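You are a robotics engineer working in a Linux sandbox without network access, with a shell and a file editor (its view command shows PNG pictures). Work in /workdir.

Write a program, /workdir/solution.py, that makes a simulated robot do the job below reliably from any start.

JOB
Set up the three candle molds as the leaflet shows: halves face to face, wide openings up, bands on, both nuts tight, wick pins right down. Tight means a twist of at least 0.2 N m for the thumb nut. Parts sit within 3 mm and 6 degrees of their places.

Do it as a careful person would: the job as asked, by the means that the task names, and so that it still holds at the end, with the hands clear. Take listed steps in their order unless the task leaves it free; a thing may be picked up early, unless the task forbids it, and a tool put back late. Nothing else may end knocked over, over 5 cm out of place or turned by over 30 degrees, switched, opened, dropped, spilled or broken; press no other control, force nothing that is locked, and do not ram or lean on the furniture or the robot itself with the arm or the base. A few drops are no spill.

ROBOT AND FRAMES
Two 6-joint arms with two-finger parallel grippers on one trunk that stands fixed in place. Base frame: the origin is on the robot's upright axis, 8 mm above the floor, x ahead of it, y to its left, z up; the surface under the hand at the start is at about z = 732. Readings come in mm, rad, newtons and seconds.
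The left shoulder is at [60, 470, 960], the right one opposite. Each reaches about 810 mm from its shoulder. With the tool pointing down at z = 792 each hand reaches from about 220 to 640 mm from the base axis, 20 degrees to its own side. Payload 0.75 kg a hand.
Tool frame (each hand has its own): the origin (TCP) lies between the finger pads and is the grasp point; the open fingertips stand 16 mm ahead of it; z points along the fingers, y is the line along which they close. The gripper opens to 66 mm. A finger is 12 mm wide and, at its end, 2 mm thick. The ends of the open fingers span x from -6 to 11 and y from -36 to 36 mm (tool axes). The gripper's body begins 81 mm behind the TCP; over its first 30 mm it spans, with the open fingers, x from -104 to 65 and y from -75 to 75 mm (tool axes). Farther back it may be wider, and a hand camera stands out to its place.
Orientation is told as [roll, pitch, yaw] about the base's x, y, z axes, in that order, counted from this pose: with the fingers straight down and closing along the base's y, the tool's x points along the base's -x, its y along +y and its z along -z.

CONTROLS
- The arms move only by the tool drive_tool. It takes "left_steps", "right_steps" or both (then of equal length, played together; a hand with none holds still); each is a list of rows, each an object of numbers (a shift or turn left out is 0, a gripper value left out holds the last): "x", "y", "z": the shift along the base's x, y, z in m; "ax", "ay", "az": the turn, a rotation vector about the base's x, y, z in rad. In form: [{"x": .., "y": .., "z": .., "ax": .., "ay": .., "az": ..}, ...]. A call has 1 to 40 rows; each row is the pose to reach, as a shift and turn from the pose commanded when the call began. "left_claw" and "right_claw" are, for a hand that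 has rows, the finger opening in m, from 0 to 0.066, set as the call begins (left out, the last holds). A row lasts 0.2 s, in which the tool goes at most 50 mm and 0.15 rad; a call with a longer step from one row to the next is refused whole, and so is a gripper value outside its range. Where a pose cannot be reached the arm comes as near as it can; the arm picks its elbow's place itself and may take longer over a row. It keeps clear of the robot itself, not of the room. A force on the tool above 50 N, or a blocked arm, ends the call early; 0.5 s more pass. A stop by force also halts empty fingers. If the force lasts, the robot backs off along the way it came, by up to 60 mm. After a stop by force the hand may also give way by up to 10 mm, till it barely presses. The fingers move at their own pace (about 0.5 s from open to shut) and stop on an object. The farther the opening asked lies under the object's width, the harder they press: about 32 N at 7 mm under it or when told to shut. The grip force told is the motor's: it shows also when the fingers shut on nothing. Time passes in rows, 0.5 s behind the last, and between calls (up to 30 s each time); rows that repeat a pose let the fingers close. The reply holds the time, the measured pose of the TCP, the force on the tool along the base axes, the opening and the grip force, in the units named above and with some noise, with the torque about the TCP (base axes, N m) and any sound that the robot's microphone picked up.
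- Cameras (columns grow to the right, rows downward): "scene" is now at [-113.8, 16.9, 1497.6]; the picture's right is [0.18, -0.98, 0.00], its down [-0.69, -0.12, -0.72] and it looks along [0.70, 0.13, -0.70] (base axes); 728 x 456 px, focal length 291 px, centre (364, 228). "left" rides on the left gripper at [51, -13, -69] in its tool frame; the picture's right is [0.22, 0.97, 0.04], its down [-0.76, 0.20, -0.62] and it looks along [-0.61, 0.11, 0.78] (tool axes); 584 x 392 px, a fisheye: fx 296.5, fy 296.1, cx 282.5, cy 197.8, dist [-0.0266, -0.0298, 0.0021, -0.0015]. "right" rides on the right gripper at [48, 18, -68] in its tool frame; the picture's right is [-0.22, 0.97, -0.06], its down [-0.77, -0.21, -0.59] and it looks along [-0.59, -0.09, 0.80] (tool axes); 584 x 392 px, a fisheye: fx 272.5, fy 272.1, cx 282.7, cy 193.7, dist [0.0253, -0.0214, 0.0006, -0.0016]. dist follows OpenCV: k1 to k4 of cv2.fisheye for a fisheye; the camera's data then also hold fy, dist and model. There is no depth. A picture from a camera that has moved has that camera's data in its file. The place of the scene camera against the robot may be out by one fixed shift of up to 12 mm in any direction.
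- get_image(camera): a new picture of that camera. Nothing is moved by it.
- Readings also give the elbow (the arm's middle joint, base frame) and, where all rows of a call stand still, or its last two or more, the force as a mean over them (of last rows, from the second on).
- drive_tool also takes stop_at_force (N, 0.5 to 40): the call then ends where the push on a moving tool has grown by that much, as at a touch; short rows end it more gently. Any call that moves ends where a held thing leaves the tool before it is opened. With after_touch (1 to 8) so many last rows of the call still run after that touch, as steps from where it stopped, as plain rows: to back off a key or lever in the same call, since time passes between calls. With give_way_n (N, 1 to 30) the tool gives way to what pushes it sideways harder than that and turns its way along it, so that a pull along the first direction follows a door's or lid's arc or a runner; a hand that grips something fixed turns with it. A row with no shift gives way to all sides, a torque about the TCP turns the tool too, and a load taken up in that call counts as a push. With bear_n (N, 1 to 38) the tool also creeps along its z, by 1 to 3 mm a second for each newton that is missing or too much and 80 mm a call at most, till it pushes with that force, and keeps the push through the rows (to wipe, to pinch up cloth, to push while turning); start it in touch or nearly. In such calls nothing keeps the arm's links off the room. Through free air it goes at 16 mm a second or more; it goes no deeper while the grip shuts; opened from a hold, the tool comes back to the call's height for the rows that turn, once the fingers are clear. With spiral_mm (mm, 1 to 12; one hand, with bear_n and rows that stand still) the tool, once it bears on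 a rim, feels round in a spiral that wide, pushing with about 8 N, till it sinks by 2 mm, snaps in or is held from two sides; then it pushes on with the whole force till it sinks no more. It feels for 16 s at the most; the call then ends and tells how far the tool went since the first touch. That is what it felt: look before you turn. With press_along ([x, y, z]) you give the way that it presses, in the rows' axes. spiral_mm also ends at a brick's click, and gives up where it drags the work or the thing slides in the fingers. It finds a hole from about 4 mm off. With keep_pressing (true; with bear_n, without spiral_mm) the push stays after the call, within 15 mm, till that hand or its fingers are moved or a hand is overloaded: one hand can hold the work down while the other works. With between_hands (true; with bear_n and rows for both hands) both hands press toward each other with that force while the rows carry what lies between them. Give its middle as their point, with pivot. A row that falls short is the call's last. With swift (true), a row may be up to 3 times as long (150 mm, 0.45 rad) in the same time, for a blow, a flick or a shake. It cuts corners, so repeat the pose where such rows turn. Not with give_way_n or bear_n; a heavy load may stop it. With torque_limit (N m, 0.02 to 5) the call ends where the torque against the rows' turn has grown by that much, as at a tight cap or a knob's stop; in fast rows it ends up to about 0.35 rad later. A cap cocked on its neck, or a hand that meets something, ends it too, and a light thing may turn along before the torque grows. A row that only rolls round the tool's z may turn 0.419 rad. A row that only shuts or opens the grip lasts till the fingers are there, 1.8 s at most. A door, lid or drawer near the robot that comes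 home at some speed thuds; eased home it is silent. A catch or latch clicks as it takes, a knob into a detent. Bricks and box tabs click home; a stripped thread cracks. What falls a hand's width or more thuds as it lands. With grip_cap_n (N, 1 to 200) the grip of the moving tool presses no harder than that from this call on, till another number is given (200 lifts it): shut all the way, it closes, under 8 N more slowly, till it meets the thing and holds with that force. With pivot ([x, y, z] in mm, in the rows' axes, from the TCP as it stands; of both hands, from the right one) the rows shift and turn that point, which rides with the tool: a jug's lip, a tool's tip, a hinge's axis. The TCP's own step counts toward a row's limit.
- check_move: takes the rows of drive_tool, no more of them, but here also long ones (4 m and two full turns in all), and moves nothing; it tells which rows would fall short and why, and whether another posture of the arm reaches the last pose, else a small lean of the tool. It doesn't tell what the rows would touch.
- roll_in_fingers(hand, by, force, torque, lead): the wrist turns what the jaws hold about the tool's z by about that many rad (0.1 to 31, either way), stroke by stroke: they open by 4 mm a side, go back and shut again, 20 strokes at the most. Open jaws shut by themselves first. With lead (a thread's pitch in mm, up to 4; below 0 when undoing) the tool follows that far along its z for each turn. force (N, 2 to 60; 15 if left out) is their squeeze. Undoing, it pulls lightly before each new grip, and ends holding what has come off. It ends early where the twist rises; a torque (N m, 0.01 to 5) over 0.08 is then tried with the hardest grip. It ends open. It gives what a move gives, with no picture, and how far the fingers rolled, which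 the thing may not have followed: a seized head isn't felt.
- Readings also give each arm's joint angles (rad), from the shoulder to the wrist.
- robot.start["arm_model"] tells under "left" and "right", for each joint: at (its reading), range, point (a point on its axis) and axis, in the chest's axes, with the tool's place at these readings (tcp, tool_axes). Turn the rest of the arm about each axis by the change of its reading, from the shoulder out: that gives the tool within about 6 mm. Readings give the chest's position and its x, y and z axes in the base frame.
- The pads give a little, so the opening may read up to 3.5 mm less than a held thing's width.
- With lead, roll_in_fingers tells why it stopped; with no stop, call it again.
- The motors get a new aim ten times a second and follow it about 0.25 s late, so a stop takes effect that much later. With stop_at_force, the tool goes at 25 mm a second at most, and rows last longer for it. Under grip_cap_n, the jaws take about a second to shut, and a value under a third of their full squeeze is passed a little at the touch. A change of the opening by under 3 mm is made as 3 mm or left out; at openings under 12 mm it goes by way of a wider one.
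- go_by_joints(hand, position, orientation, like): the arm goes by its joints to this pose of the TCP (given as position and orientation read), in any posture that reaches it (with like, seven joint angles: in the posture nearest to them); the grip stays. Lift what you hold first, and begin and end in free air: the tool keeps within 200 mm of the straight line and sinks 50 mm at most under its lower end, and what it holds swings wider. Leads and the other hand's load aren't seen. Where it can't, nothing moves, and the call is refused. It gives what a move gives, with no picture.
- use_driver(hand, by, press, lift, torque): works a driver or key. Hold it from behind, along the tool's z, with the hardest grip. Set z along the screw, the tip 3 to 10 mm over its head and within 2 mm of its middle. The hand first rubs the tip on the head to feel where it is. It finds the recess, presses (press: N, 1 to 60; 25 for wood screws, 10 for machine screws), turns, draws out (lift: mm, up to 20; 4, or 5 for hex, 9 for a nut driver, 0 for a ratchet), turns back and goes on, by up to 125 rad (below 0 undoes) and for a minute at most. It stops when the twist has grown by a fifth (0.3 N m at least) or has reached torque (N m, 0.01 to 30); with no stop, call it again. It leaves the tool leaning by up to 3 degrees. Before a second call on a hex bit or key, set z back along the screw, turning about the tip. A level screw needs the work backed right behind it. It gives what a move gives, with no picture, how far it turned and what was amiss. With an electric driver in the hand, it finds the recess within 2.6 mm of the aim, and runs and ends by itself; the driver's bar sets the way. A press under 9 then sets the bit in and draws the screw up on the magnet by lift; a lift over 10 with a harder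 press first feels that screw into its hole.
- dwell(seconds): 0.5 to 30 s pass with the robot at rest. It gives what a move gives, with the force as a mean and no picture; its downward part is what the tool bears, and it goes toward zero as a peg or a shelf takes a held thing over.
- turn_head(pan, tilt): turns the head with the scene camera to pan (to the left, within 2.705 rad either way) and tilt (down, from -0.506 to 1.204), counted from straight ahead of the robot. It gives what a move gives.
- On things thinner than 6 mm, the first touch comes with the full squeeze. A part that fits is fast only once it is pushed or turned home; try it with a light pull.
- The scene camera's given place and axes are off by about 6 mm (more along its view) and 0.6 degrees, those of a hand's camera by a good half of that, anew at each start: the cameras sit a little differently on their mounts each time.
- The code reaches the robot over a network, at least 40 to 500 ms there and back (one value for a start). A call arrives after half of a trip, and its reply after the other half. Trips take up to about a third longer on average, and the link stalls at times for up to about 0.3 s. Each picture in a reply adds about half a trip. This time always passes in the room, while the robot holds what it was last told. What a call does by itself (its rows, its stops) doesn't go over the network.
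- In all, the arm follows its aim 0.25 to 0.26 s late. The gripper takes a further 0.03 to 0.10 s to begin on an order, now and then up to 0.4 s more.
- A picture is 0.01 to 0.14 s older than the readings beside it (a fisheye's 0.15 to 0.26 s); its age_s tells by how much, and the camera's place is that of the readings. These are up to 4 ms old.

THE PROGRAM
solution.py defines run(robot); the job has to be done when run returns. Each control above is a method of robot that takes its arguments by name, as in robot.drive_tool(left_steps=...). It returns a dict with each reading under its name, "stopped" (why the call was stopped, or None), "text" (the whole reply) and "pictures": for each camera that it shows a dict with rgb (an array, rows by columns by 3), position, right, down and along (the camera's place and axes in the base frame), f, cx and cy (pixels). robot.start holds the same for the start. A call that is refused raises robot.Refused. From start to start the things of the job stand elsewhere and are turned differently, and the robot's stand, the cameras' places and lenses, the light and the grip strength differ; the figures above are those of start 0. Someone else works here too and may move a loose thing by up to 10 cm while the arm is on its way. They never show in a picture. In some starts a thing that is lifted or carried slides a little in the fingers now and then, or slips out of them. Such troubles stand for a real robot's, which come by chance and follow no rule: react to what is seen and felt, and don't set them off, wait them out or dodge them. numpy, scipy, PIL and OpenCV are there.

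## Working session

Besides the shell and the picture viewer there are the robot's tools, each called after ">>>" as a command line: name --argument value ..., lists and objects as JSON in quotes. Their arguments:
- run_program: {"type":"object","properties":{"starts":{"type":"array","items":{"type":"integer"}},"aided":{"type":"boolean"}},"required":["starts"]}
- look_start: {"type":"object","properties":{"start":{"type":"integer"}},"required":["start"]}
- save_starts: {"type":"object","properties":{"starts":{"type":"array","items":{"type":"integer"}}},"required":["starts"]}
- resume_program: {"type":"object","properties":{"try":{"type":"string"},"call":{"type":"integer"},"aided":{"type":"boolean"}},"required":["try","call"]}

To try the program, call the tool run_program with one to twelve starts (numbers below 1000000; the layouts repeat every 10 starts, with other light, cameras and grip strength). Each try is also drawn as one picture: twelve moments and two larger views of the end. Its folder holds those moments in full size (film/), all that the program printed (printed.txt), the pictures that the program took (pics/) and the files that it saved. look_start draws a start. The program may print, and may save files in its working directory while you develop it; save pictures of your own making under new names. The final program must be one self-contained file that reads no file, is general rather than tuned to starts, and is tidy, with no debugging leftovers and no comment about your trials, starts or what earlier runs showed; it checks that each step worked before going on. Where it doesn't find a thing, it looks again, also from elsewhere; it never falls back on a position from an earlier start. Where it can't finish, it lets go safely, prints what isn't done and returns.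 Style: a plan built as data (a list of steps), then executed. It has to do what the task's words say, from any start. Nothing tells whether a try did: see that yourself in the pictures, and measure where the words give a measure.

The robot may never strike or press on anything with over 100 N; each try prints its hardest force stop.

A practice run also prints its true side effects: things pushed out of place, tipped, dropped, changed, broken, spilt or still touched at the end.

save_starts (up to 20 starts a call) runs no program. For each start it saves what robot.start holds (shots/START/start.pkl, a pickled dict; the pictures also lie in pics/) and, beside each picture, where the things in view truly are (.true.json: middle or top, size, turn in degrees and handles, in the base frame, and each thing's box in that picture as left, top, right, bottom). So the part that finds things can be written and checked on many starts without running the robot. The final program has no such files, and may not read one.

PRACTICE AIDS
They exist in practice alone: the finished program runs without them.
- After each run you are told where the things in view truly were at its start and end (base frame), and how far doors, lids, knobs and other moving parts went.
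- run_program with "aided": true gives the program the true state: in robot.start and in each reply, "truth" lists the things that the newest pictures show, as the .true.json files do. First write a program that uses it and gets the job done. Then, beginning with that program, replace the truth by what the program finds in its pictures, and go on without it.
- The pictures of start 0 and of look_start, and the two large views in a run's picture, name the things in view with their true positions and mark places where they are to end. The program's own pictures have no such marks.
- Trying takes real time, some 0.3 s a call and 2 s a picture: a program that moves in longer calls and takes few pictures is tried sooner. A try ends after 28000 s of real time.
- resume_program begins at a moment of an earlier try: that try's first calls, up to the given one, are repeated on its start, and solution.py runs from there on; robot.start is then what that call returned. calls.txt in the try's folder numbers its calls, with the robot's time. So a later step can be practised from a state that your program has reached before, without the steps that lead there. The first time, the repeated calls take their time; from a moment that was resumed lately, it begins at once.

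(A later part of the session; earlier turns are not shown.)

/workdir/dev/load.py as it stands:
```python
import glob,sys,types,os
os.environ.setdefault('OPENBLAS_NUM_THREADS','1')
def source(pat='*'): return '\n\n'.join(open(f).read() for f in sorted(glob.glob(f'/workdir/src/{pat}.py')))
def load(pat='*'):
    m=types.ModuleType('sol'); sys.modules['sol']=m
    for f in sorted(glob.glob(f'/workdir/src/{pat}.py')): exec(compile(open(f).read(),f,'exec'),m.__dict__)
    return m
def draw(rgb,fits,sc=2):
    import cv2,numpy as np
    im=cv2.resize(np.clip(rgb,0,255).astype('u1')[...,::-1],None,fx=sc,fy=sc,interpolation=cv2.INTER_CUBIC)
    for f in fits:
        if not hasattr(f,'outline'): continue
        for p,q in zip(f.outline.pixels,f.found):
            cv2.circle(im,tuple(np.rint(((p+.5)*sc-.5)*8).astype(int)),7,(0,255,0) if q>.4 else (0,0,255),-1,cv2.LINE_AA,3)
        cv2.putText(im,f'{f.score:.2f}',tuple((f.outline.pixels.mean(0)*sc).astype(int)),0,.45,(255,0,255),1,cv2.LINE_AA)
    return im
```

```bash
cd /workdir && cat src/i_hands.py && cat dev/build.py dev/main.py dev/harness.py
```

```text
# --------------------------------------------------------------------------
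# Picking parts up and putting them down
# --------------------------------------------------------------------------

Hold = namedtuple("Hold", "rating arm grip turn")
NO_HOLD, ANY_HOLD = Hold(0, None, None, None), Hold(1, None, None, None)


def best_pair(takes, leaves=None):
    """The hold that does best both for taking and for leaving a part."""
    leaves = dict.fromkeys(takes, ANY_HOLD) if leaves is None else leaves
    return max((hold._replace(rating=hold.rating * leaves[key].rating * hold.grip.merit)
                for key, hold in takes.items() if key in leaves), key=lambda hold: hold.rating, default=NO_HOLD)


class Hands(Rig):
    def holds(self, room, name, T, lift, keys):
        """Of the (arm, grip) pairs, those that work on a part at T, best first."""
        found = []
        for arm, grip in keys:
            best = NO_HOLD
            for turn in HANDLING[name].alike:
                rating = room.rate(arm, grip.tool(T @ pose(R=turn), self.kit.scale), grip.width * self.kit.scale, lift)
                if rating > best.rating:
                    best = Hold(rating, arm, grip, turn)
                if rating == 1:
                    break
            found += [best] * int(best.rating > 0)
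        return {hold[1:3]: hold for hold in sorted(found, key=lambda hold: -hold.rating * hold.grip.merit)}

    def takes(self, part):
        handling = HANDLING[part.name]
        return self.holds(Room(self, [part]), part.name, part.pose(), handling.lift,
                          itertools.product(self.arms, handling.fitting + handling.others))

    def bare_places(self, part, keep_out=None):
        """Poses in which the part could stand on the bare mat, with how roomy they are (0 to 1), in random order."""
        bare = (np.abs(self.table_tones()) < (0.035, 0.035, 0.35)).all(-1)
        taken = np.vstack([other.cloud()[:, :2] for other in self.parts if other.parent not in self.arms])
        bare &= cKDTree(taken).query(GRID[..., :2])[0] > CELL
        for solid in self.base.solids()[:1] + [keep_out] * (keep_out is not None):
            bare &= solid.distance(WORK_AREA + (self.kit.table + 10) * Z).reshape(bare.shape) > 0
        space = CELL * ndimage.distance_transform_edt(bare)
        places = []
        for spot in self.random.permutation(GRID[(space > 25) & (GRID[..., 0] < 620)])[:1500]:
            T = pose(spot + self.kit.table * Z, rot(self.random.uniform(-np.pi, np.pi) * Z))
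            cells = (part.cloud(T)[::3, :2] - GRID[0, 0, :2]) / CELL
            least = ndimage.map_coordinates(space, cells.T, order=1).min()
            if least > 14:
                places.append((0.3 + 0.7 * ramp(least, 14, 45), T))
        return places

    def stopover(self, part, takes, leaves, keep_out=None):
        """The best hold and place for standing a part on the table so that it can then be left as wanted."""
        places, room = self.bare_places(part, keep_out), Room(self, [part])
        firsts, seconds = ([key for arm in self.arms for key in [key for key in holds if key[0] is arm][:8]]
                           for holds in (takes, leaves))
        limit = best_pair(takes).rating
        best = 0, None, None
        reach = [max(min(norm((arm.shoulder - T[:3, 3])[:2]) for arm, _ in keys) for keys in (firsts, seconds or firsts))
                 for _, T in places * bool(firsts)]
        places = sorted(((roominess * (1 - ramp(far, 500, 750)), T) for (roominess, T), far in zip(places, reach)),
                        key=lambda place: -round(place[0], 1))
        for tried, (roominess, T) in enumerate(places):
            if best[0] > limit * roominess * (1 - tried / 400):
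                break
            first = best_pair(takes, self.holds(room, part.name, T, 30, firsts))
            if first.rating * roominess > best[0]:
                second = best_pair(self.holds(room, part.name, T, 30, seconds), leaves)
                rating = first.rating * roominess * (0.01 + second.rating)
                if rating > best[0]:
                    best = rating, first, T
        return best

    def pick(self, part, hold):
        arm, width = hold.arm, hold.grip.width * self.kit.scale
        part.relabel(hold.turn)
        T = hold.grip.tool(part.pose(), self.kit.scale)
        note('pick', part.name, part.middle(), arm.side, 'rating', hold.rating, 'lean', angle(T[:3, 2], -Z) / DEG, 'width', width, 'camera', 'above' if T[2, 0] > 0 else 'below')  # DEV
        self.travel(arm, backed(T, BACK_OFF), WIDE_OPEN)
        for _ in range(3):
            fit = self.look(arm, part)[1].get(part)
            before, T = T, hold.grip.tool(part.pose(), self.kit.scale)
            change = log(inverse(before) @ T)
            if fit is None or not fit.good() or norm(change[:3]) > 20 or norm(change[3:]) > 15 * DEG:
                raise Trouble(f"the {part.name} isn't where it was")
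            if norm(change[:3]) < 3:
                break
            self.glide(arm, backed(T, BACK_OFF))
        self.glide(arm, backed(T, 25), opening=width + SPARE_OPENING + 4)
        self.settle(arm, T, within=1.2)
        part.attach(arm)
        part.width = width
        self.set_fingers({arm: 0})
        note('  width', arm.opening, 'of', width)  # DEV
        part.shake(1.5, 2)
        if abs(arm.opening + 1 - width) > 6:
            self.let_go(arm, None)
            raise Trouble(f"the fingers missed the {part.name}")
        self.glide(arm, shifted(T, HANDLING[part.name].lift * Z), 8)

    def let_go(self, arm, parent):
        """Open the fingers and draw them back; the part stays with its new parent."""
        part = self.held(arm)
        part.attach(parent)
        part.shake(1.5, 2)
        self.set_fingers({arm: arm.opening + SPARE_OPENING})
        self.glide(arm, backed(arm.pose(), BACK_OFF), 8)

    def check_load(self, arm):
        """See how the part sits in the fingers."""
        part = self.held(arm)
        for _ in range(2):
            if arm.opening < part.width / 2 - 2:
                raise Trouble(f"the {part.name} has slipped out")
            fit = self.look(arm, part)[1].get(part)
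            if fit is not None and fit.good():
                return
            part.shake(4, 10, arm.pose()[:3, 3])
        raise Trouble(f"the {part.name} isn't in the fingers as it should be")

    def best_turn(self, arm, T, lift):
        """Of the poses that look the same as T, the one in which the held part is best left."""
        part = self.held(arm)
        room = Room(self, [part])
        options = [T @ pose(R=turn) for turn in HANDLING[part.name].alike]
        ratings = [room.rate(arm, P @ inverse(part.value), arm.opening, lift) for P in options]
        if max(ratings) == 0:
            raise Trouble(f"the {part.name} can't be put there as it is held")
        return options[np.argmax(ratings)]

    def put_down(self, arm, T):
        part = self.held(arm)
        self.check_load(arm)
        T = self.best_turn(arm, T, 25)
        note('put down', part.name, T[:3, 3])  # DEV
        self.travel(arm, shifted(T, 25 * Z) @ inverse(part.value))
        self.check_load(arm)
        T[2, 3] = self.kit.table
        self.settle(arm, shifted(T, 6 * Z) @ inverse(part.value), within=2)
        self.glide(arm, shifted(T, -4 * Z) @ inverse(part.value), 2, gain=0)
        note('  rests at', part.pose()[2, 3] - self.kit.table)  # DEV
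        self.let_go(arm, None)

    def fetch(self, name, T, lift):
        """Pick up a part of this kind so that it can be left at T; gives the arm."""
        inspected = []
        for _ in range(12):
            self.search_for(name)
            leaves = self.holds(Room(self), name, T, lift, itertools.product(self.arms, HANDLING[name].fitting))
            takes = {part: self.takes(part) for part in self.loose(name)}
            part = max(takes, key=lambda part: min(best_pair(takes[part], leaves).rating, 0.7) + 0.1 * part.trust
                       + 0.3 * best_pair(takes[part]).rating + 0.2 * (part in inspected))
            if part not in inspected:
                inspected.append(self.inspect(part))
                continue
            hold = best_pair(takes[part], leaves)
            if hold.rating < 0.3 and name != "pin":
                rating, first, place = self.stopover(part, takes[part], leaves)
                note('  direct', hold.rating, 'stopover', rating, 'leaves', [round(h.rating, 2) for h in leaves.values()][:3])  # DEV
                if rating > max(1.5 * hold.rating, 0.001):
                    self.pick(part, first)
                    self.put_down(first.arm, place)
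                    inspected.remove(part)
                    continue
            if hold.rating > 0.02:
                self.pick(part, hold)
                return hold.arm
            self.make_room(part)
        raise Trouble(f"no {name} could be taken")

    def make_room(self, part):
        """Move the nearest neighbour of a part that the fingers can't get at."""
        gaps = {other: cKDTree(other.cloud()[:, :2]).query(part.middle()[:2])[0] for other in self.loose()
                if other is not part and other.name not in ("base", "pin")}
        neighbour = min(gaps, key=gaps.get, default=None)
        if neighbour is None or gaps[neighbour] > 130:
            raise Trouble(f"the {part.name} can't be reached")
        self.set_aside(neighbour, block((-120, -120, -99), (120, 120, 99)).placed(pose(part.middle())))

    def set_aside(self, part, keep_out):
        if not self.inspect(part):
            return
        from_above = dict.fromkeys(itertools.product(self.arms, HANDLING[part.name].fitting[:2]), ANY_HOLD)
        _, hold, place = self.stopover(part, self.takes(part), from_above, keep_out)
        if hold is None:
            raise Trouble(f"the {part.name} can't be moved out of the way")
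        self.pick(part, hold)
        self.put_down(hold.arm, place)
"""build.py [main=dev/x.py] [ck=runs/../cNNNN.ck] | final"""
import sys,base64,re; sys.path.insert(0,'/workdir/dev')
from load import source
a=dict(x.split('=') if '=' in x else (x,1) for x in sys.argv[1:]); s=source()
if 'final' in a: s=''.join(l for l in s.splitlines(True) if not l.rstrip().endswith('# DEV'))
else:
    s+='\n\n'+open('/workdir/dev/harness.py').read()+'\n'+open(a.get('main','/workdir/dev/main.py')).read()
    s+=f"\n_UNTIL={int(a.get('until',999))}\n"
    s+=f"_STATE={base64.b64encode(open(a['ck'],'rb').read())!r}\n_CALL={int(a['ck'][-7:-3])}\n" if 'ck' in a else '_STATE=None\n'
compile(s,'solution.py','exec'); open('/workdir/solution.py','w').write(s); print(len(s.splitlines()),'lines',len(s),'bytes')
def _main(robot,job):
    if job is None: job=Job(robot); job.at=0
    while job.at<min(_UNTIL,len(PLAN)):
        step=PLAN[job.at]; checkpoint(job,f'{job.at} {step.title}')
        step.action(job,*step.arguments); job.at+=1
        if job.at==1: note('scale',job.kit.scale*100,'table',job.kit.table,*[f'{p.name}{p.trust}{p.middle()[:2].round().astype(int)}' for p in job.parts])
    checkpoint(job,'end')
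# ---- development harness ----
import pickle as _pk, sys as _sys, types as _ty, time as _tm, traceback as _tb, os as _os, base64 as _b64, zlib as _zl
np.set_printoptions(precision=1, suppress=True, linewidth=250, legacy='1.25')
class _Dev: n=0; clock=0; out=None; log=[]; root='.'; pics=True
def note(*a):
    s=' '.join(f'{x:.2f}' if isinstance(x,(float,np.floating)) else ('['+' '.join(f'{v:.1f}' for v in x.ravel())+']') if isinstance(x,np.ndarray) else str(x) for x in a)
    print(f'{_Dev.n} {_Dev.clock:.0f}s {s}',file=_Dev.out,flush=True)
def overlay(view,fits,tag,solids=()):
    if not _Dev.pics: return
    sc=2; im=cv2.resize(np.clip(view.rgb,0,255).astype('u1')[...,::-1],None,fx=sc,fy=sc,interpolation=cv2.INTER_CUBIC)
    for s in solids:
        if s.centre[2]>20: cv2.polylines(im,[cv2.convexHull(((view.project(s.corners)+.5)*sc).astype(np.int32))],True,(0,255,255),1)
    for f in fits:
        if not hasattr(f,'outline'): continue
        for p,q in zip(f.outline.pixels,f.found):
            cv2.circle(im,tuple(np.rint(((p+.5)*sc-.5)*8).astype(int).tolist()),7,(0,255,0) if q>.4 else (0,0,255),-1,cv2.LINE_AA,3)
        cv2.putText(im,f'{f.score:.2f}',tuple((f.outline.pixels.max(0)*sc).astype(int).tolist()),0,.5,(255,0,255),1,cv2.LINE_AA)
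    cv2.putText(im,f'{_Dev.n} {tag}',(5,20),0,.7,(255,255,255),2)
    cv2.imwrite(f'{_Dev.root}/o{_Dev.n:04d}.jpg',im,[cv2.IMWRITE_JPEG_QUALITY,85])
class _Rec:
    def __init__(s,r): s.r=r; s.start=r.start; s.Refused=r.Refused; s.keep('start',{},r.start)
    def keep(s,name,k,o):
        _Dev.log.append((name,k,{**o,'pictures':{c:{a:b for a,b in p.items() if a!='rgb'} for c,p in o['pictures'].items()}},_Dev.n))
    def __getattr__(s,name):
        def f(**k):
            o=getattr(s.r,name)(**k); _Dev.n+=1; _Dev.clock=o.get('clock',_Dev.clock); s.keep(name,k,o)
            odd=[l for l in o['text'].split('\n') if l and not l.startswith(('clock','left_','right_','left joints','right joints','chest','head pan'))]
            if odd and name!='get_image': note('TEXT',' | '.join(odd)[:400])
            return o
        return f
def _register():
    m=_ty.ModuleType('sol'); m.__dict__.update({k:v for k,v in globals().items() if k!='__name__'})
    for v in list(globals().values()):
        if isinstance(v,type) and v.__module__==Scene.__module__ and v is not Scene: v.__module__='sol'
    Scene.__module__='sol'; _sys.modules['sol']=m
def snapshot(job,focus):
    job.focus=focus; checkpoint(job,None,'l')
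def checkpoint(job,tag,p='c'):
    r=job.robot; job.robot=None; sh=job.kit.shapes; job.kit.shapes={}
    try: open(f'{_Dev.root}/{p}{_Dev.n:04d}.ck','wb').write(_zl.compress(_pk.dumps(job)))
    finally: job.robot=r; job.kit.shapes=sh
    if tag: note('=====',tag,'cpu',round(_tm.process_time()))
def run(robot):
    _register(); _Dev.out=open('trace.txt','w'); rec=_Rec(robot)
    try:
        job=None
        if _STATE: job=_pk.loads(_zl.decompress(_b64.b64decode(_STATE))); job.robot=rec; _Dev.n=_CALL
        _main(rec,job)
    except Exception:
        note(_tb.format_exc()); print(_tb.format_exc()[-600:])
    finally: _pk.dump(_Dev.log,open('log.pkl','wb'))
```

```bash
cd /workdir && python3 dev/build.py ck=runs/011_start0/c0284.ck && cat src/e_arms.py src/f_scene.py src/h_rig.py
```

```text
1943 lines 304543 bytes
# --------------------------------------------------------------------------
# The arms
# --------------------------------------------------------------------------

JOINT_OFFSET = np.array([0.02, 0.01, 0.012, 0.05, 0.05, 0.05])
JOINT_DRIFT = np.array([0.7, 0.8, 0.8, 1.5, 1.5, 3.0]) / 1000
JOINT_FRICTION = np.array([1.8, 10.5, 6.5, 3.0, 3.8, 3.0]) / 1000
WIDE_OPEN = 66


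class Arm(Linkage):
    """One arm. Its true joint angles are the read ones plus a fixed offset and a drift that changes as it moves.

    The joints are soft: each comes to rest behind its command by its sag and its friction.
    trim is what has been found of that lag beyond the usual.
    """

    def __init__(self, belief, start, side):
        super().__init__(start, side)
        self.side = side
        self.offset = Unknown(belief, np.zeros(6), np.diag(JOINT_OFFSET ** 2))
        self.drift = Unknown(belief, np.zeros(6), np.diag(JOINT_DRIFT ** 2))
        self.reading = self.joints(read_pose(start, side))
        self.signs = np.sign((np.delete(start["arm_model"][side]["axis"], 2, 0) * self.chain(self.reading)[2]).sum(1))
        self.command = self.reading + 0.7 * self.sag(self.reading)
        self.trim, self.way, self.friction = np.zeros(6), np.zeros(6), JOINT_FRICTION.copy()
        self.opening = start[side + "_gripper_width"]
        self.camera = Frame(belief, self, inverse(read_pose(start, side)) @ View(start["pictures"][side]).given,
                            np.zeros((6, 6)))

    def read(self, reply):
        """Merge the read tool pose and the read joint angles."""
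        q = self.joints(read_pose(reply, self.side))
        J = self.motion(q) / np.array([0.1] * 3 + [0.0009] * 3)[:, None]
        apart = wrap(self.signs * np.delete(reply[self.side + "_joint angles"], 2) - q)
        if np.abs(apart).max() < 0.02:
            q = q + np.linalg.solve(J.T @ J * 0.0006 ** 2 + np.eye(6), apart)
        kept = np.exp(-norm(q - self.reading) / 0.8 - min(0.02, 10 * norm(q - self.reading)))
        self.drift.value = kept * self.drift.value
        self.drift.renew(kept * self.drift.own(), np.diag((1 - kept ** 2) * JOINT_DRIFT ** 2))
        self.reading, self.opening = q, reply[self.side + "_gripper_width"]

    def angles(self):
        return self.reading + self.offset.value + self.drift.value

    def pose(self):
        return self.forward(self.angles())

    def jacobian(self):
        return self.motion(self.angles()) @ (self.offset.own() + self.drift.own())

    def solids(self):
        T = self.pose()
        return [solid.placed(T) for solid in hand_solids(self.opening)]

    def sag(self, q):
        T, places, _ = self.chain(q)
        out = (apply(T, -110 * Z) - places) @ rot(q[0] * Z)[:, 0]
        return np.array([0, -3.6e-5 * out[1], -3.2e-5 * out[2], 0, 0, 0])

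    def commands(self, path):
        """The commands that take the arm through these true joint angles."""
        last, commands = self.angles(), []
        for q in path:
            moving = np.abs(q - last) > 0.0006
            self.way = np.where(moving, np.sign(q - last), self.way)
            last = np.where(moving, q, last)
            commands.append(q - self.offset.value - self.drift.value
                            + self.sag(q) + self.friction * self.way + self.trim)
        return commands

    def note_lag(self, wanted, gain=0.6):
        """Learn from where the arm came to rest in free air."""
        lag = np.clip(wanted - self.angles(), -0.02, 0.02)
        self.trim = np.clip(self.trim + gain * lag, -0.06, 0.06)
        self.friction = np.clip(self.friction + 0.1 * gain * lag * self.way, 0.4 * JOINT_FRICTION, 2 * JOINT_FRICTION)

    def rows(self, commands):
        """The commands as rows of drive_tool."""
        origin, rows = self.forward(self.command), []
        for T in map(self.forward, commands):
            step = np.r_[(T[:3, 3] - origin[:3, 3]) / 1000, rotvec(T[:3, :3] @ origin[:3, :3].T)]
            rows.append(dict(zip(("x", "y", "z", "ax", "ay", "az"), step.tolist())))
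        self.command = commands[-1]
        return rows

    def stride(self, q0, q1, mm, rad):
        """How many rows of at most that length lie between two postures."""
        steps = np.array([self.motion(q) @ (q1 - q0) for q in np.linspace(q0, q1, 3)])
        return int(max(norm(steps[:, :3], axis=1).max() / mm, norm(steps[:, 3:], axis=1).max() / rad,
                       np.abs(q1 - q0).max() / (1.6 * rad))) + 1

    def swing(self, q0, q1):
        """A path that is straight in the joints."""
        return list(np.linspace(q0, q1, self.stride(q0, q1, 42, 0.13) + 1)[1:])

    def line(self, T0, T1, mm=20):
        """A path that is straight in the room."""
        step = log(inverse(T0) @ T1)
        count = int(max(norm(step[:3]) / mm, norm(step[3:]) / 0.1)) + 1
        return [self.joints(T0 @ exp(step * (i + 1) / count)) for i in range(count)]

    def raised(self, T, mm):
        """A pose that much higher, drawn in toward the shoulder where it would be out of reach."""
        T = shifted(T, max(mm, 0) * Z)
        wrist = backed(T, self.hand)[:3, 3] - self.shoulder
        reach = np.sqrt(max((0.985 * (self.upper + self.fore)) ** 2 - wrist[2] ** 2, 0))
        return shifted(T, unit(wrist * (1, 1, 0)) * min(0, reach - norm(wrist[:2])) * (mm > 0))

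    def path_slack(self, path):
        """The least slack along a path; below zero also where a joint would have to jump."""
        return min(min(map(self.slack, path)), 0.9 - np.abs(np.diff(path, axis=0)).max(initial=0))

    def cloud(self):
        """Balls (x, y, z, radius) that cover the arm."""
        T, places, _ = self.chain(self.angles())
        limbs = np.vstack([np.linspace(places[1], places[2], 6), np.linspace(places[2], places[3], 8)])
        hand = np.vstack([np.linspace(solid.centre, solid.corners, 3).reshape(-1, 3) for solid in self.solids()])
        return np.vstack([balls(limbs, 70), balls(hand, 20)])
# --------------------------------------------------------------------------
# Keeping track of the parts
# --------------------------------------------------------------------------

CELL = 8
GRID = np.stack(np.meshgrid(np.arange(200, 830, CELL), np.arange(-680, 700, CELL), 0.0, indexing="ij"), -1)[:, :, 0]
WORK_AREA = GRID.reshape(-1, 3)


class Scene:
    """The arms, the cameras and the parts as the pictures so far tell them."""

    def __init__(self, start):
        self.belief = Belief()
        self.kit = Kit(self.belief)
        self.arms = [Arm(self.belief, start, side) for side in HANDS]
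        self.parts = []

    def loose(self, name=None):
        return [part for part in self.parts if name in (None, part.name) and part.parent is None]

    def held(self, arm):
        return next((part for part in self.parts if part.parent is arm), None)

    def missing(self, name):
        return KINDS[name].count - sum(part.name == name and part.trust > 0 for part in self.parts)

    def drop(self, part):
        for child in self.parts:
            if child.parent is part:
                child.attach(None)
        self.parts.remove(part)
        part.forget()

    def screens(self, camera, but=None):
        to_camera = inverse(camera.pose())
        screens = [solid.placed(to_camera) for arm in self.arms
                   for solid in arm.solids()[:len(FINGERS) if camera is arm.camera else None]]
        screens.append(SLAB.placed(to_camera))
        for part in self.parts:
            if part is not but and part.trust > 0:
                T = to_camera @ part.pose()
                screens += [solid.placed(T) for solid in part.shape.solids]
        return screens

    def expect(self, part, camera):
        """A part's pose in the camera frame, its Jacobian, and the covariance to search within."""
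        T, J = part.seen_from(camera)
        J = J + np.outer(np.r_[inverse(T)[:3, 3], 0, 0, 0] / self.kit.scale, self.kit.own()[0])
        return T, J, 1.5 * J @ self.belief.cov @ J.T + 9 * self.fit_error(part, T)

    @staticmethod
    def fit_error(part, T):
        """The error that a fitted pose has however clear its edges are."""
        ray = inverse(T)[:3, 3] - part.shape.middle
        error = spread(0.0008 * norm(ray), 0.12 * norm(ray) / norm(part.shape.high - part.shape.low))
        error[:3, :3] += 0.004 ** 2 * np.outer(ray, ray)
        A = adjoint(pose(part.shape.middle))
        return A @ error @ A.T

    def learn(self, part, camera, fit):
        scale = self.kit.scale
        soften = np.linalg.inv(3 * np.eye(6) + fit.information @ self.fit_error(part, fit.T))

        def compare():
            T, J, _ = self.expect(part, camera)
            return log(inverse(T) @ pose(fit.T[:3, 3] * self.kit.scale / scale, fit.T[:3, :3])), J

        self.belief.absorb(compare, soften @ fit.information, soften @ fit.gradient)

    def follow(self, view, camera, focus=None):
        """Correct the known parts by a picture; gives the fits of those that it should show."""
        fits = {}
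        for part in sorted(self.parts, key=lambda part: (KINDS[part.name].count > 1, -part.trust)):
            if not view.shows(apply(part.seen_from(camera)[0], part.shape.points)).any():
                continue
            if part.parent is None:
                part.shake(*((0.1, 0.05) if part is focus or KINDS[part.name].count == 1 else ((1, 1, 0.3), (0.3, 0.3, 3))))
            T, _, cov = self.expect(part, camera)
            fit = match(view, part.shape, T, cov, self.screens(camera, part))
            if fit.extent < 25 or fit.share < 0.12:
                continue
            fits[part] = fit
            if fit.good():
                self.learn(part, camera, fit)
                part.trust = min(3, part.trust + (fit.share > 0.5 and fit.score > NEW_SCORE))
            elif fit.share > 0.6 and fit.extent > 60:
                part.trust = max(-1, part.trust - 1)
        for part in self.loose():
            if part.trust < 0 and part is not focus and part.name != "base":
                self.drop(part)
        return fits

    def try_turns(self, part, view, camera):
        """Fit a part in other headings too, and keep the best."""
        screens = self.screens(camera, part)
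        fits = []
        for R in KINDS[part.name].twins:
            T = part.pose() @ turned(np.eye(4), rotvec(R), part.shape.middle)
            fits.append((match(view, part.shape, inverse(camera.pose()) @ T,
                               resting_cov(self.kit, part.name, T, 5, 12), screens), R))
        fit, R = max(fits, key=lambda pair: pair[0].merit())
        note('  turns', part.name, *[f.score for f, _ in fits])  # DEV
        if fit.good():
            part.relabel(R)
            part.loosen(resting_cov(self.kit, part.name, part.pose(), 5, 12))
            self.learn(part, camera, fit)
        return fit

    def discover(self, view, camera, name, spots=WORK_AREA, fallen=False):
        """Add the parts of that name that the picture shows and that aren't known yet."""
        kind, found = KINDS[name], {}
        shape = self.kit.shape(name)
        rests = [pose((self.kit.table + kind.raised / 2 - (shape.corners @ R[2]).min()) * Z, rot(yaw * DEG * Z) @ R)
                 for R in kind.rests[:None if fallen else 1]
                 for yaw in (kind.yaws[:1] if name == "pin" and R[2, 2] == 1 else kind.yaws)]
        screens = self.screens(camera)
        fits, tried = [], []
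        for T in search(view, camera.pose(), shape, rests, spots, screens):
            middle = apply(T, shape.middle)
            if len(tried) < 60 and sum(norm(middle - other) < 25 for other in tried) < 6:
                tried.append(middle)
                guess = inverse(camera.pose()) @ T
                cov = resting_cov(self.kit, name, T, 8, kind.yaws.step + 1)
                ray = inverse(guess)[:3, 3] - shape.middle
                cov[:3, :3] += np.outer(ray, ray) * (self.belief.cov[0, 0] + self.belief.cov[1, 1] / (ray @ ray))
                fit = Fit(view, shape, guess, cov, in_the_way(screens, apply(guess, shape.points)), reach=5)
                fits.append((fit, T))
        for fit, T in sorted(fits, key=lambda pair: -pair[0].merit() - 0.1 * pair[0].share):
            middle = apply(fit.T, shape.middle)
            others = [apply(part.seen_from(camera)[0], shape.middle) for part in self.parts if part.name == name]
            if (fit.merit() > NEW_SCORE and fit.share > 0.6 and len(found) < kind.count
                    and all(norm(np.cross(other, unit(middle))) > 20 for other in others)):
                part = Part(self.kit, name, T)
                part.trust = 1
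                self.parts.append(part)
                self.learn(part, camera, fit)
                found[part] = fit
        return found
# --------------------------------------------------------------------------
# Driving the robot and looking at things
# --------------------------------------------------------------------------

PARKED = {"left": pose((290, 500, 1040), TOOL_DOWN), "right": pose((290, -500, 1040), TOOL_DOWN)}
# The stretches of the table that each hand looks over, their y counted from the base's first place.
LOOKOUTS = {"left": [(480, 60), (680, 120), (660, 380), (420, 380), (320, 150)],
            "right": [(480, -80), (620, -280), (520, -420), (340, -300)]}


class Trouble(Exception):
    """Something didn't work; the step may be tried again."""


class Rig(Scene):
    def __init__(self, robot):
        super().__init__(robot.start)
        self.robot, self.head, self.base = robot, None, None
        self.walls, self.pin_block, self.middle = [], np.zeros((0, 4)), 0
        self.random = np.random.default_rng(0)

    def other(self, arm):
        return self.arms[arm is self.arms[0]]

    def call(self, control, **arguments):
        reply = getattr(self.robot, control)(**arguments)
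        for arm in self.arms:
            arm.read(reply)
        return reply

    def play(self, commands, openings=None, **options):
        """Send each arm its commands, a row each, and set the openings given."""
        count = max(map(len, commands.values()))
        table = {arm: [arm.command] + list(qs) + [qs[-1]] * (count - len(qs)) for arm, qs in commands.items()}
        rows = {arm: [] for arm in table}
        for i in range(count):
            pieces = max(arm.stride(qs[i], qs[i + 1], 49, 0.147) for arm, qs in table.items())
            for arm, qs in table.items():
                rows[arm] += list(np.linspace(qs[i], qs[i + 1], pieces + 1)[1:])
        for arm, opening in (openings or {}).items():
            options[arm.side + "_claw"] = float(np.clip(opening, 0, WIDE_OPEN)) / 1000
        for first in range(0, max(map(len, rows.values())), 40):
            steps = {arm.side + "_steps": arm.rows(qs[first:first + 40]) for arm, qs in rows.items()}
            reply = self.call("drive_tool", **steps, **options)
            if reply["stopped"]:
                for arm in rows:
                    arm.command = arm.reading + arm.sag(arm.reading) + arm.trim
                raise Trouble("a move was stopped: " + reply["stopped"])
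        return reply

    def move(self, paths, openings=None, gain=0.6):
        """Follow paths of true joint angles and come to rest; with a gain, they end in free air."""
        self.play({arm: arm.commands(path + path[-1:]) for arm, path in paths.items()}, openings)
        for arm, path in paths.items():
            arm.note_lag(path[-1], gain)

    def glide(self, arm, T, mm=12, gain=0.6, opening=None):
        """Go straight to a tool pose, that many mm a row."""
        self.move({arm: arm.line(arm.pose(), T, mm)}, None if opening is None else {arm: opening}, gain)

    def settle(self, arm, T, points=(TIP,), within=0.8):
        """Go to a tool pose in free air and correct till these points of the tool frame are there."""
        for attempt in range(4):
            self.glide(arm, T, 6, 0.4 if attempt else 0.6)
            if norm((apply(arm.pose(), points) - apply(T, points)) * (1, 1, 0.5), axis=1).max() < within:
                break

    def set_fingers(self, openings):
        self.play({arm: [arm.command] * 4 for arm in openings}, openings)

    def travel(self, arm, T, opening=None):
        """Go to a tool pose over whatever is in the way; the other arm makes room if it has to."""
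        load = self.held(arm)
        body = Body(hand_solids(max(arm.opening, opening or 0))
                    + ([solid.placed(load.value) for solid in load.shape.solids] if load else []))
        other, parking = self.other(arm), T is PARKED[arm.side]
        if not parking and not self.held(other):
            cloud = other.cloud()
            if min(arm_gap(arm, q, body, cloud) for q in Room(self, [load]).route(arm, T, body)[1]) < 35:
                self.park(other)
        room = Room(self, [load], other)
        merit, path = room.route(arm, T, body)
        if merit < 0.7: note('  route merit', merit, arm.side, arm.pose()[:3, 3], T[:3, 3], other.pose()[:3, 3], *room.why)  # DEV
        if merit < 0 and not parking:
            raise Trouble("there is no clear way for the hand")
        self.move({arm: path}, None if opening is None else {arm: opening})
        if load:
            load.shake(2, 3, arm.pose()[:3, 3])

    def park(self, *arms):
        for arm in sorted(arms, key=lambda arm: -arm.pose()[2, 3]):
            if norm(arm.pose()[:3, 3] - PARKED[arm.side][:3, 3]) > 30:
                self.travel(arm, PARKED[arm.side])

    def picture(self, camera):
        return View(self.robot.get_image(camera=camera)["pictures"][camera])

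    def look(self, arm, focus=None):
        """Take a picture with a hand camera and learn from it; gives the view and the fits."""
        view = self.picture(arm.side)
        snapshot(self, focus)  # DEV
        fits = self.follow(view, arm.camera, focus)
        overlay(view, fits.values(), arm.side)  # DEV
        note('  look', arm.side, *[f"{'*' * (p is focus)}{p.name}:{f.score:.2f}/{f.surprise:.0f}" for p, f in fits.items() if p is focus or p is self.base or not f.good()])  # DEV
        return view, fits

    def face(self, arms, points, distance, slope, blind=0 * X, ignoring=()):
        """Bring the first of these arms that can to where its camera shows the points; gives that arm."""
        for arm in arms:
            other = self.other(arm)
            solids = [solid for part in self.parts if part not in ignoring for solid in part.solids()]
            if not self.held(other) and norm(other.pose()[:2, 3] - points.mean(0)[:2]) < 330:
                self.park(other)
            T = Room(self, (), other).vantage(arm, points, solids + other.solids() + [SLAB], distance, slope, blind)
            if T is not None:
                self.travel(arm, T, WIDE_OPEN)
                return arm
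        return None

    def free_arms(self, point):
        """The empty-handed arms, the one nearer to the point first."""
        return sorted((arm for arm in self.arms if not self.held(arm)), key=lambda arm: norm(arm.shoulder - point))

    def overview(self):
        """A picture of the whole table with the arms out of the way."""
        self.park(*self.arms)
        view = self.picture("scene")
        self.head = self.head or Frame(self.belief, None, view.given, spread(9, 0.6))
        fits = self.follow(view, self.head)
        overlay(view, fits.values(), 'scene')  # DEV
        return view

    def table_tones(self):
        """How each cell of the table differs in tone from the bare mat."""
        view = self.overview()
        tones = view.sample(view.tones, view.project(apply(inverse(self.head.pose()), GRID + self.kit.table * Z)))
        mat = (np.abs(GRID[..., 1] - self.middle) < 560) & (GRID[..., 0] > 224)
        return np.where(mat[..., None], tones - np.median(tones[mat & (GRID[..., 0] < 600)], axis=0), -1)

    def sweep(self, names, fallen=False, enough=lambda: False):
        """Look over the table with the hand cameras for parts of these kinds."""
        for stretches in itertools.zip_longest(*LOOKOUTS.values()):
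            for arm, stretch in zip(self.arms, stretches):
                if stretch is None or self.held(arm) or enough():
                    continue
                spot = np.r_[stretch + self.random.normal(0, 40 * fallen, 2), self.kit.table + 30] + self.middle * Y
                if self.face([arm], spot[None], 330, 60, ignoring=self.parts):
                    view, _ = self.look(arm)
                    for name in names:
                        if sum(part.name == name and part.trust > 1 for part in self.parts) < KINDS[name].count:
                            self.discover(view, arm.camera, name, fallen=fallen)

    def inspect(self, part):
        """Look at a loose part from close by; gives it, or the one found near its place, or None."""
        distance = max(180, part.shape.high[0] * 1.8)
        arm = self.face(self.free_arms(part.middle()), apply(part.pose(), part.shape.points[::12]), distance,
                        45 if part.name == "pin" else 60, ignoring=[part])
        if arm is None:
            self.drop(part)
            return None
        view, _ = self.look(arm)
        if part in self.parts:
            if self.try_turns(part, view, arm.camera).merit() > NEW_SCORE:
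                part.trust = 3
                return part
            self.drop(part)
        middle = apply(part.value, part.shape.middle)
        spots = WORK_AREA[norm(WORK_AREA[:, :2] - middle[:2], axis=1) < 150]
        found = self.discover(view, arm.camera, part.name, spots, True)
        note('  lost', part.name, middle, 'found', *[p.middle() for p in found])  # DEV
        return None

    def search_for(self, name):
        """Make sure that a loose part of this kind is known."""
        if not self.loose(name):
            self.discover(self.overview(), self.head, name, fallen=True)
        self.sweep([name], True, lambda: self.loose(name))
        if not self.loose(name):
            raise Trouble(f"no {name} is to be seen")
```

```bash
cd /workdir && cat src/g_room.py src/d_belief.py
```

```text
# --------------------------------------------------------------------------
# Grips, clearances, routes and viewpoints
# --------------------------------------------------------------------------

BACK_OFF, SPARE_OPENING = 45, 10


class Body:
    """Solids that move with the tool."""

    def __init__(self, solids):
        self.planes = np.vstack([solid.planes for solid in solids])
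        self.starts = np.cumsum([0] + [len(solid.planes) for solid in solids[:-1]])
        self.corners = np.vstack([solid.corners for solid in solids])
        self.low, self.high = self.corners.min(0), self.corners.max(0)

    def gap(self, T, cloud):
        points, reach = apply(inverse(T), cloud[:, :3]), cloud[:, 3:] + 40
        near = ((points > self.low - reach) & (points < self.high + reach)).all(1)
        distances = np.maximum.reduceat(self.planes[:, :3] @ points[near].T + self.planes[:, 3:], self.starts)
        return (distances - cloud[near, 3]).min(initial=40)

    def lowest(self, T):
        return (self.corners @ T[2, :3]).min() + T[2, 3]


PALM = Body(HAND_BODY)


class Grip:
    """A way to hold a part: the fingers close along a heading and their tips pass a point by some depth."""

    def __init__(self, point, across, width, depth, lean, roll, merit, tip):
        self.point, self.width, self.merit = np.array(point, float), width, merit
        self.R = rot((across - 90) * DEG * Z) @ rot(lean * DEG * Y) @ TOOL_DOWN @ rot(roll * DEG * Z)
        self.reach = self.R @ (tip - depth * Z)

    def tool(self, T, scale):
        """The tool's pose for a part at T; a part that seems nearly level is taken as level."""
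        up = T[:3, :3] @ np.round(T[2, :3])
        R = (rot(np.cross(up, Z)) if angle(up, Z) < 4 * DEG else np.eye(3)) @ T[:3, :3]
        return pose(apply(T, scale * self.point) - R @ self.reach, R @ self.R)


def grips(point, across, width, leans, depth=0, merit=1.0, best=None, camera_above=1.0, tip=TIP):
    """Grips at these leans, with the camera on either side; they count less the farther from the best lean."""
    best = abs(leans[0]) if best is None else best
    return [Grip(point, across, width, depth, lean, roll,
                 merit * (1 - abs(abs(lean) - best) / 200) * (camera_above if lean * (roll - 90) < 0 else 1), tip)
            for lean in leans for roll in (0, 180)]


def either_way(*leans):
    return sorted({sign * lean for lean in leans for sign in (1, -1)}, key=abs)


# fitting: grips in which a part can be put in its place; others: grips that only do for moving it;
# alike: turns that leave it the same; lift: how far it is first raised; keys: the points that have to line up.
Handling = namedtuple("Handling", "fitting others alike lift keys")
HANDLING = {
    "half": Handling(
        grips((0, 0, 81), 0, 42, either_way(0, 15, 25, 32, 40), best=25, camera_above=0.8)
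        + sum((grips((x, 0, 79), 90, 19, either_way(0, 15, 30), 0, 0.6) for x in (-16, 16)), []),
        grips((0, 0, 79), 0, 42, either_way(55, 68, 80), merit=0.9)
        + sum((grips((0, 0, 77), a, 46, either_way(55, 68, 80), 12, 0.6) for a in (-24, 24)), [])
        + sum((grips((0, 0, 77), a, 43, either_way(68, 80), 18, 0.4) for a in (-45, 45)), [])
        + sum((grips((x, 0, 79), 90, 19, either_way(45, 55, 68, 80), 0, 0.7) for x in (-16, 16)), []),
        AS_IS, 40, [(-21, 0, 0), (21, 0, 0)]),
    "band": Handling(
        grips((0, 0, 7), 90, 45.8, either_way(0, 12, 24, 33)) + grips((0, 0, 7), 0, 49.6, either_way(0, 12, 24, 33)),
        sum((grips((x, y, 6), 90 * (x == 0), 3, either_way(0, 20, 35), merit=0.5)
             for x, y in ((-23.3, 0), (23.3, 0), (0, -21.4), (0, 21.4))), []),
        turns(Z, 0, 180), 30, [(-21, 0, 0), (21, 0, 0)]),
    "plate": Handling(
        grips((0, 0, 2), 90, 52, either_way(0, 10, 20, 28, 35)),
        [], turns(Z, 0, 180), 30, [(x, 0, 0) for x in STUDS]),
    "bridge": Handling(
        grips((0, 0, 16), 90, 16, either_way(0, 10, 20, 28, 35)),
        [], turns(Z, 0, 180), 30, [(x, 0, 0) for x in STUDS]),
    "nut": Handling(
        grips((0, 0, 6.5), 90, 28, [0], tip=TIP * Z)[:1], grips((0, 0, 8), 90, 28, [15, 28, 36], merit=0.9),
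        turns(Z, *range(0, 360, 30)), 30, [(0, 0, 0)]),
    "pin": Handling(
        grips((0, 0, 131), 90, 15, [15, 30, 45, 60, 75], 4),
        [], turns(Z, *range(0, 360, 15)), 45, [(0, 0, 0)]),
}
STUD_GRIPS = {x: sum((grips((x, 0, 118), a, 8, [30, 45, 60, 75], 8, best=45) for a in range(0, 360, 15)), [])
              for x in STUDS}


def arm_gap(arm, q, body, cloud):
    """How near the hand, its load or the forearm come to the balls of a cloud."""
    T, places, _ = arm.chain(q)
    along = unit(places[3] - places[2])
    beside = cloud[:, :3] - places[2]
    beside -= np.outer(np.clip(beside @ along, 0, arm.fore), along)
    return min(body.gap(T, cloud), (norm(beside, axis=1) - cloud[:, 3]).min() - 45)


class Room:
    """What stands in a hand's way just now."""

    def __init__(self, scene, without=(), arm=None):
        self.table = scene.kit.table
        self.walls = [SLAB] + scene.walls
        parts = [part for part in scene.parts if part not in without and part.trust > 0]
        self.cloud = np.vstack([SLAB_EDGE, scene.pin_block] + [part.cloud() for part in parts]
                               + ([] if arm is None else [arm.cloud()]))

    def gap(self, arm, q, body):
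        T = arm.forward(q)
        return min(arm_gap(arm, q, body, self.cloud), PALM.lowest(T) - self.table - 12,
                   *(wall.distance(apply(T, body.corners)).min() for wall in self.walls))

    def rate(self, arm, T, width, lift):
        """From 0 to 1: how well the hand can take or leave a part at this tool pose."""
        if arm.slack(arm.joints(T)) < 0:
            return 0
        poses = [backed(T, BACK_OFF), backed(T, BACK_OFF / 2), T] + [shifted(T, h * lift * Z) for h in (0.3, 0.6, 1)]
        path = [arm.joints(P) for P in poses]
        slack = arm.path_slack(path)
        body = open_hand(round(min(width + SPARE_OPENING, WIDE_OPEN)))
        if slack < 0 or body.lowest(T) < self.table - 3:
            return 0
        gap = min(self.gap(arm, q, body) for q in path)
        return ramp(gap, 0, 8) * (0.1 + 0.9 * ramp(slack, 0, 0.25))

    def route(self, arm, T, body):
        """A path to a tool pose, by way of the lowest level that is clear, and how well it keeps its distance."""
        start, best = arm.pose(), (-np.inf, None)
        near = max(norm(apply(start, body.corners) - apply(T, body.corners), axis=1)) < 70
        for level in (0, 125, 180, 230)[not near:]:
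            high = [arm.raised(P, self.table + level - body.lowest(P)) for P in (start, T)]
            up, down = [arm.angles()] + arm.line(start, high[0]), [arm.joints(high[1])] + arm.line(high[1], T)
            across = arm.swing(up[-1], down[0])
            path = up + across + down[1:]
            gaps = np.array([self.gap(arm, q, body) for q in path])
            gone = np.clip(np.arange(len(path)) + 1 - len(up), 0, len(across))
            needs = np.minimum(min(gaps[0], 10) + 6 * gone, gaps[-1].clip(1, 10) + 6 * (len(across) - gone)).clip(max=25)
            merit = 1 + min(0, ((gaps - needs) / needs.clip(5)).min()) + 4 * min(0, arm.path_slack(path) + 0.05)
            self.why = gaps, needs, arm.path_slack(path), len(up), len(across)  # DEV
            if merit > best[0]:
                best = merit, path[1:]
            if merit > 0.7:
                break
        return best

    def vantage(self, arm, points, solids, distance, slope, blind=0 * X):
        """A tool pose from which the camera sees the points, best from that far and steep, not along blind."""
        target, now, options = points.mean(0), arm.angles(), []
        gaze = rot(np.cross(unit(TIP + 18 * X - arm.camera.value[:3, 3]), Z))
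        for yaw, down, spin in itertools.product(range(0, 360, 20), range(15, 90, 15), range(0, 360, 60)):
            look = rot(yaw * DEG * Z) @ rot((90 + down) * DEG * Y)
            R = look @ rot(spin * DEG * Z) @ gaze
            for farther in (1, 1.3, 1.7, 2.2):
                T = pose(target - farther * distance * look[:, 2] - R @ arm.camera.value[:3, 3], R)
                q = arm.joints(T)
                if arm.slack(q) > 0.1:
                    options.append((1.5 * farther + abs(down - slope) / 30 + 0.12 * norm(q - now)
                                    + norm(backed(T, arm.hand)[:3, 3] - arm.shoulder) / 300
                                    + 3 * (unit(look[:2, 2]) @ blind[:2]) ** 2, T, q))
        body, best = open_hand(WIDE_OPEN), (np.inf, None)
        for cost, T, q in sorted(options, key=lambda option: option[0]):
            if cost > best[0]:
                break
            if body.lowest(T) > self.table + 60 and self.gap(arm, q, body) > 25:
                to_camera = inverse(T @ arm.camera.value)
                seen = apply(to_camera, points)
                cost += 5 * hidden(seen, in_the_way([s.placed(to_camera) for s in solids], seen), 1, 6).mean()
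                if cost < best[0] and self.route(arm, T, body)[0] > 0.4:
                    best = cost, T
        return best[1]


@lru_cache(None)
def open_hand(opening):
    return Body(hand_solids(opening))
# --------------------------------------------------------------------------
# What is known: one Kalman filter over the arms' errors, the cameras and the parts
# --------------------------------------------------------------------------

class Belief:
    """The joint covariance of a changing set of unknowns, six numbers each."""

    def __init__(self):
        self.unknowns, self.cov = [], np.zeros((0, 0))

    def absorb(self, compare, information, gradient=0):
        """Take in an observation; compare() tells how far it lies from the estimate, and its Jacobian."""
        total = np.zeros(len(self.cov))
        for _ in range(3):
            miss, J = compare()
            shared = self.cov @ J.T
            gain = shared @ np.linalg.inv(np.eye(len(J)) + information @ J @ shared)
            step = gain @ (gradient + information @ (miss + J @ total)) - total
            for unknown, part in zip(self.unknowns, step.reshape(-1, 6)):
                unknown.nudge(part)
            total += step
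            if np.abs(step).max() < 1:
                break
        self.cov -= gain @ information @ shared.T
        self.cov = (self.cov + self.cov.T) / 2


class Unknown:
    def __init__(self, belief, value, cov):
        self.belief, self.value = belief, value
        belief.unknowns.append(self)
        belief.cov = block_diag(belief.cov, cov)

    def span(self):
        start = 6 * self.belief.unknowns.index(self)
        return slice(start, start + 6)

    def own(self):
        return np.eye(6, len(self.belief.cov), self.span().start)

    def nudge(self, step):
        self.value = self.value + step

    def loosen(self, noise):
        self.belief.cov[self.span(), self.span()] += noise

    def renew(self, J, noise=0):
        """From now on this unknown's error is J times the errors so far, plus noise."""
        cov, span = self.belief.cov, self.span()
        shared = J @ cov
        cov[span], cov[:, span] = shared, shared.T
        cov[span, span] = shared @ J.T + noise

    def forget(self):
        self.belief.cov = np.delete(np.delete(self.belief.cov, self.span(), 0), self.span(), 1)
        self.belief.unknowns.remove(self)


class Frame(Unknown):
    """An uncertain pose in its parent's frame, or in the robot's base frame if it has no parent."""

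    def __init__(self, belief, parent, T, cov):
        super().__init__(belief, T, cov)
        self.parent = parent

    def nudge(self, step):
        self.value = self.value @ exp(step)

    def pose(self):
        return self.value if self.parent is None else self.parent.pose() @ self.value

    def jacobian(self):
        return self.own() + (0 if self.parent is None else adjoint(inverse(self.value)) @ self.parent.jacobian())

    def seen_from(self, other):
        """The pose in another frame, and its Jacobian."""
        if other is None:
            return self.pose(), self.jacobian()
        T = inverse(other.pose()) @ self.pose()
        return T, self.jacobian() - adjoint(inverse(T)) @ other.jacobian()

    def attach(self, parent):
        self.value, J = self.seen_from(parent)
        self.parent = parent
        self.renew(J)


class Kit(Unknown):
    """What all parts share: their scale and the height of the table."""

    def __init__(self, belief):
        super().__init__(belief, np.array([1.0, TABLE_ROUGHLY, 0, 0, 0, 0]), np.diag([0.05, 12, 0, 0, 0, 0]) ** 2)
        self.shapes, self.shapes_scale = {}, 0

    scale = property(lambda self: self.value[0])
    table = property(lambda self: self.value[1])

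    def shape(self, name):
        if abs(self.scale - self.shapes_scale) > 1e-4:
            self.shapes, self.shapes_scale = {}, self.scale
        if name not in self.shapes:
            self.shapes[name] = KINDS[name].shape.scaled(self.shapes_scale)
        return self.shapes[name]


class Part(Frame):
    """One part; trust rises with each picture that shows it where it is thought to be, and falls otherwise."""

    def __init__(self, kit, name, T):
        super().__init__(kit.belief, None, T, np.eye(6))
        self.kit, self.name, self.trust, self.seat, self.width = kit, name, 0, None, None
        self.renew(np.outer(np.r_[T[2, :3], 0, 0, 0], kit.own()[1]), resting_cov(kit, name, T, 40, 30))

    shape = property(lambda self: self.kit.shape(self.name))
    upright = property(lambda self: self.pose()[2, 2] > 0.9)

    def middle(self):
        return apply(self.pose(), self.shape.middle)

    def solids(self):
        T = self.pose()
        return [solid.placed(T) for solid in self.shape.solids]

    def cloud(self, T=None):
        """Balls (x, y, z, radius) along its edges, where it is or at another pose."""
        return balls(apply(self.pose() if T is None else T, self.shape.points), np.abs(self.shape.radius))

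    def relabel(self, R):
        """Take it as turned by R about its middle."""
        swap = turned(np.eye(4), rotvec(R), self.shape.middle)
        self.value = self.value @ swap
        self.renew(adjoint(inverse(swap)) @ self.own())

    def shake(self, mm, degrees, about=None):
        """Allow for its having moved by about that much along and about the base frame's axes."""
        A = adjoint(inverse(self.pose()) @ pose(self.middle() if about is None else about))
        self.loosen(A @ spread(mm, degrees) @ A.T)


def resting_cov(kit, name, T, mm, degrees):
    kind = KINDS[name]
    A = adjoint(inverse(T) @ pose(apply(T, kit.shape(name).middle * (1, 1, name != "base"))))
    return A @ spread((mm, mm, kind.raised), (kind.lean, kind.lean, degrees)) @ A.T
```

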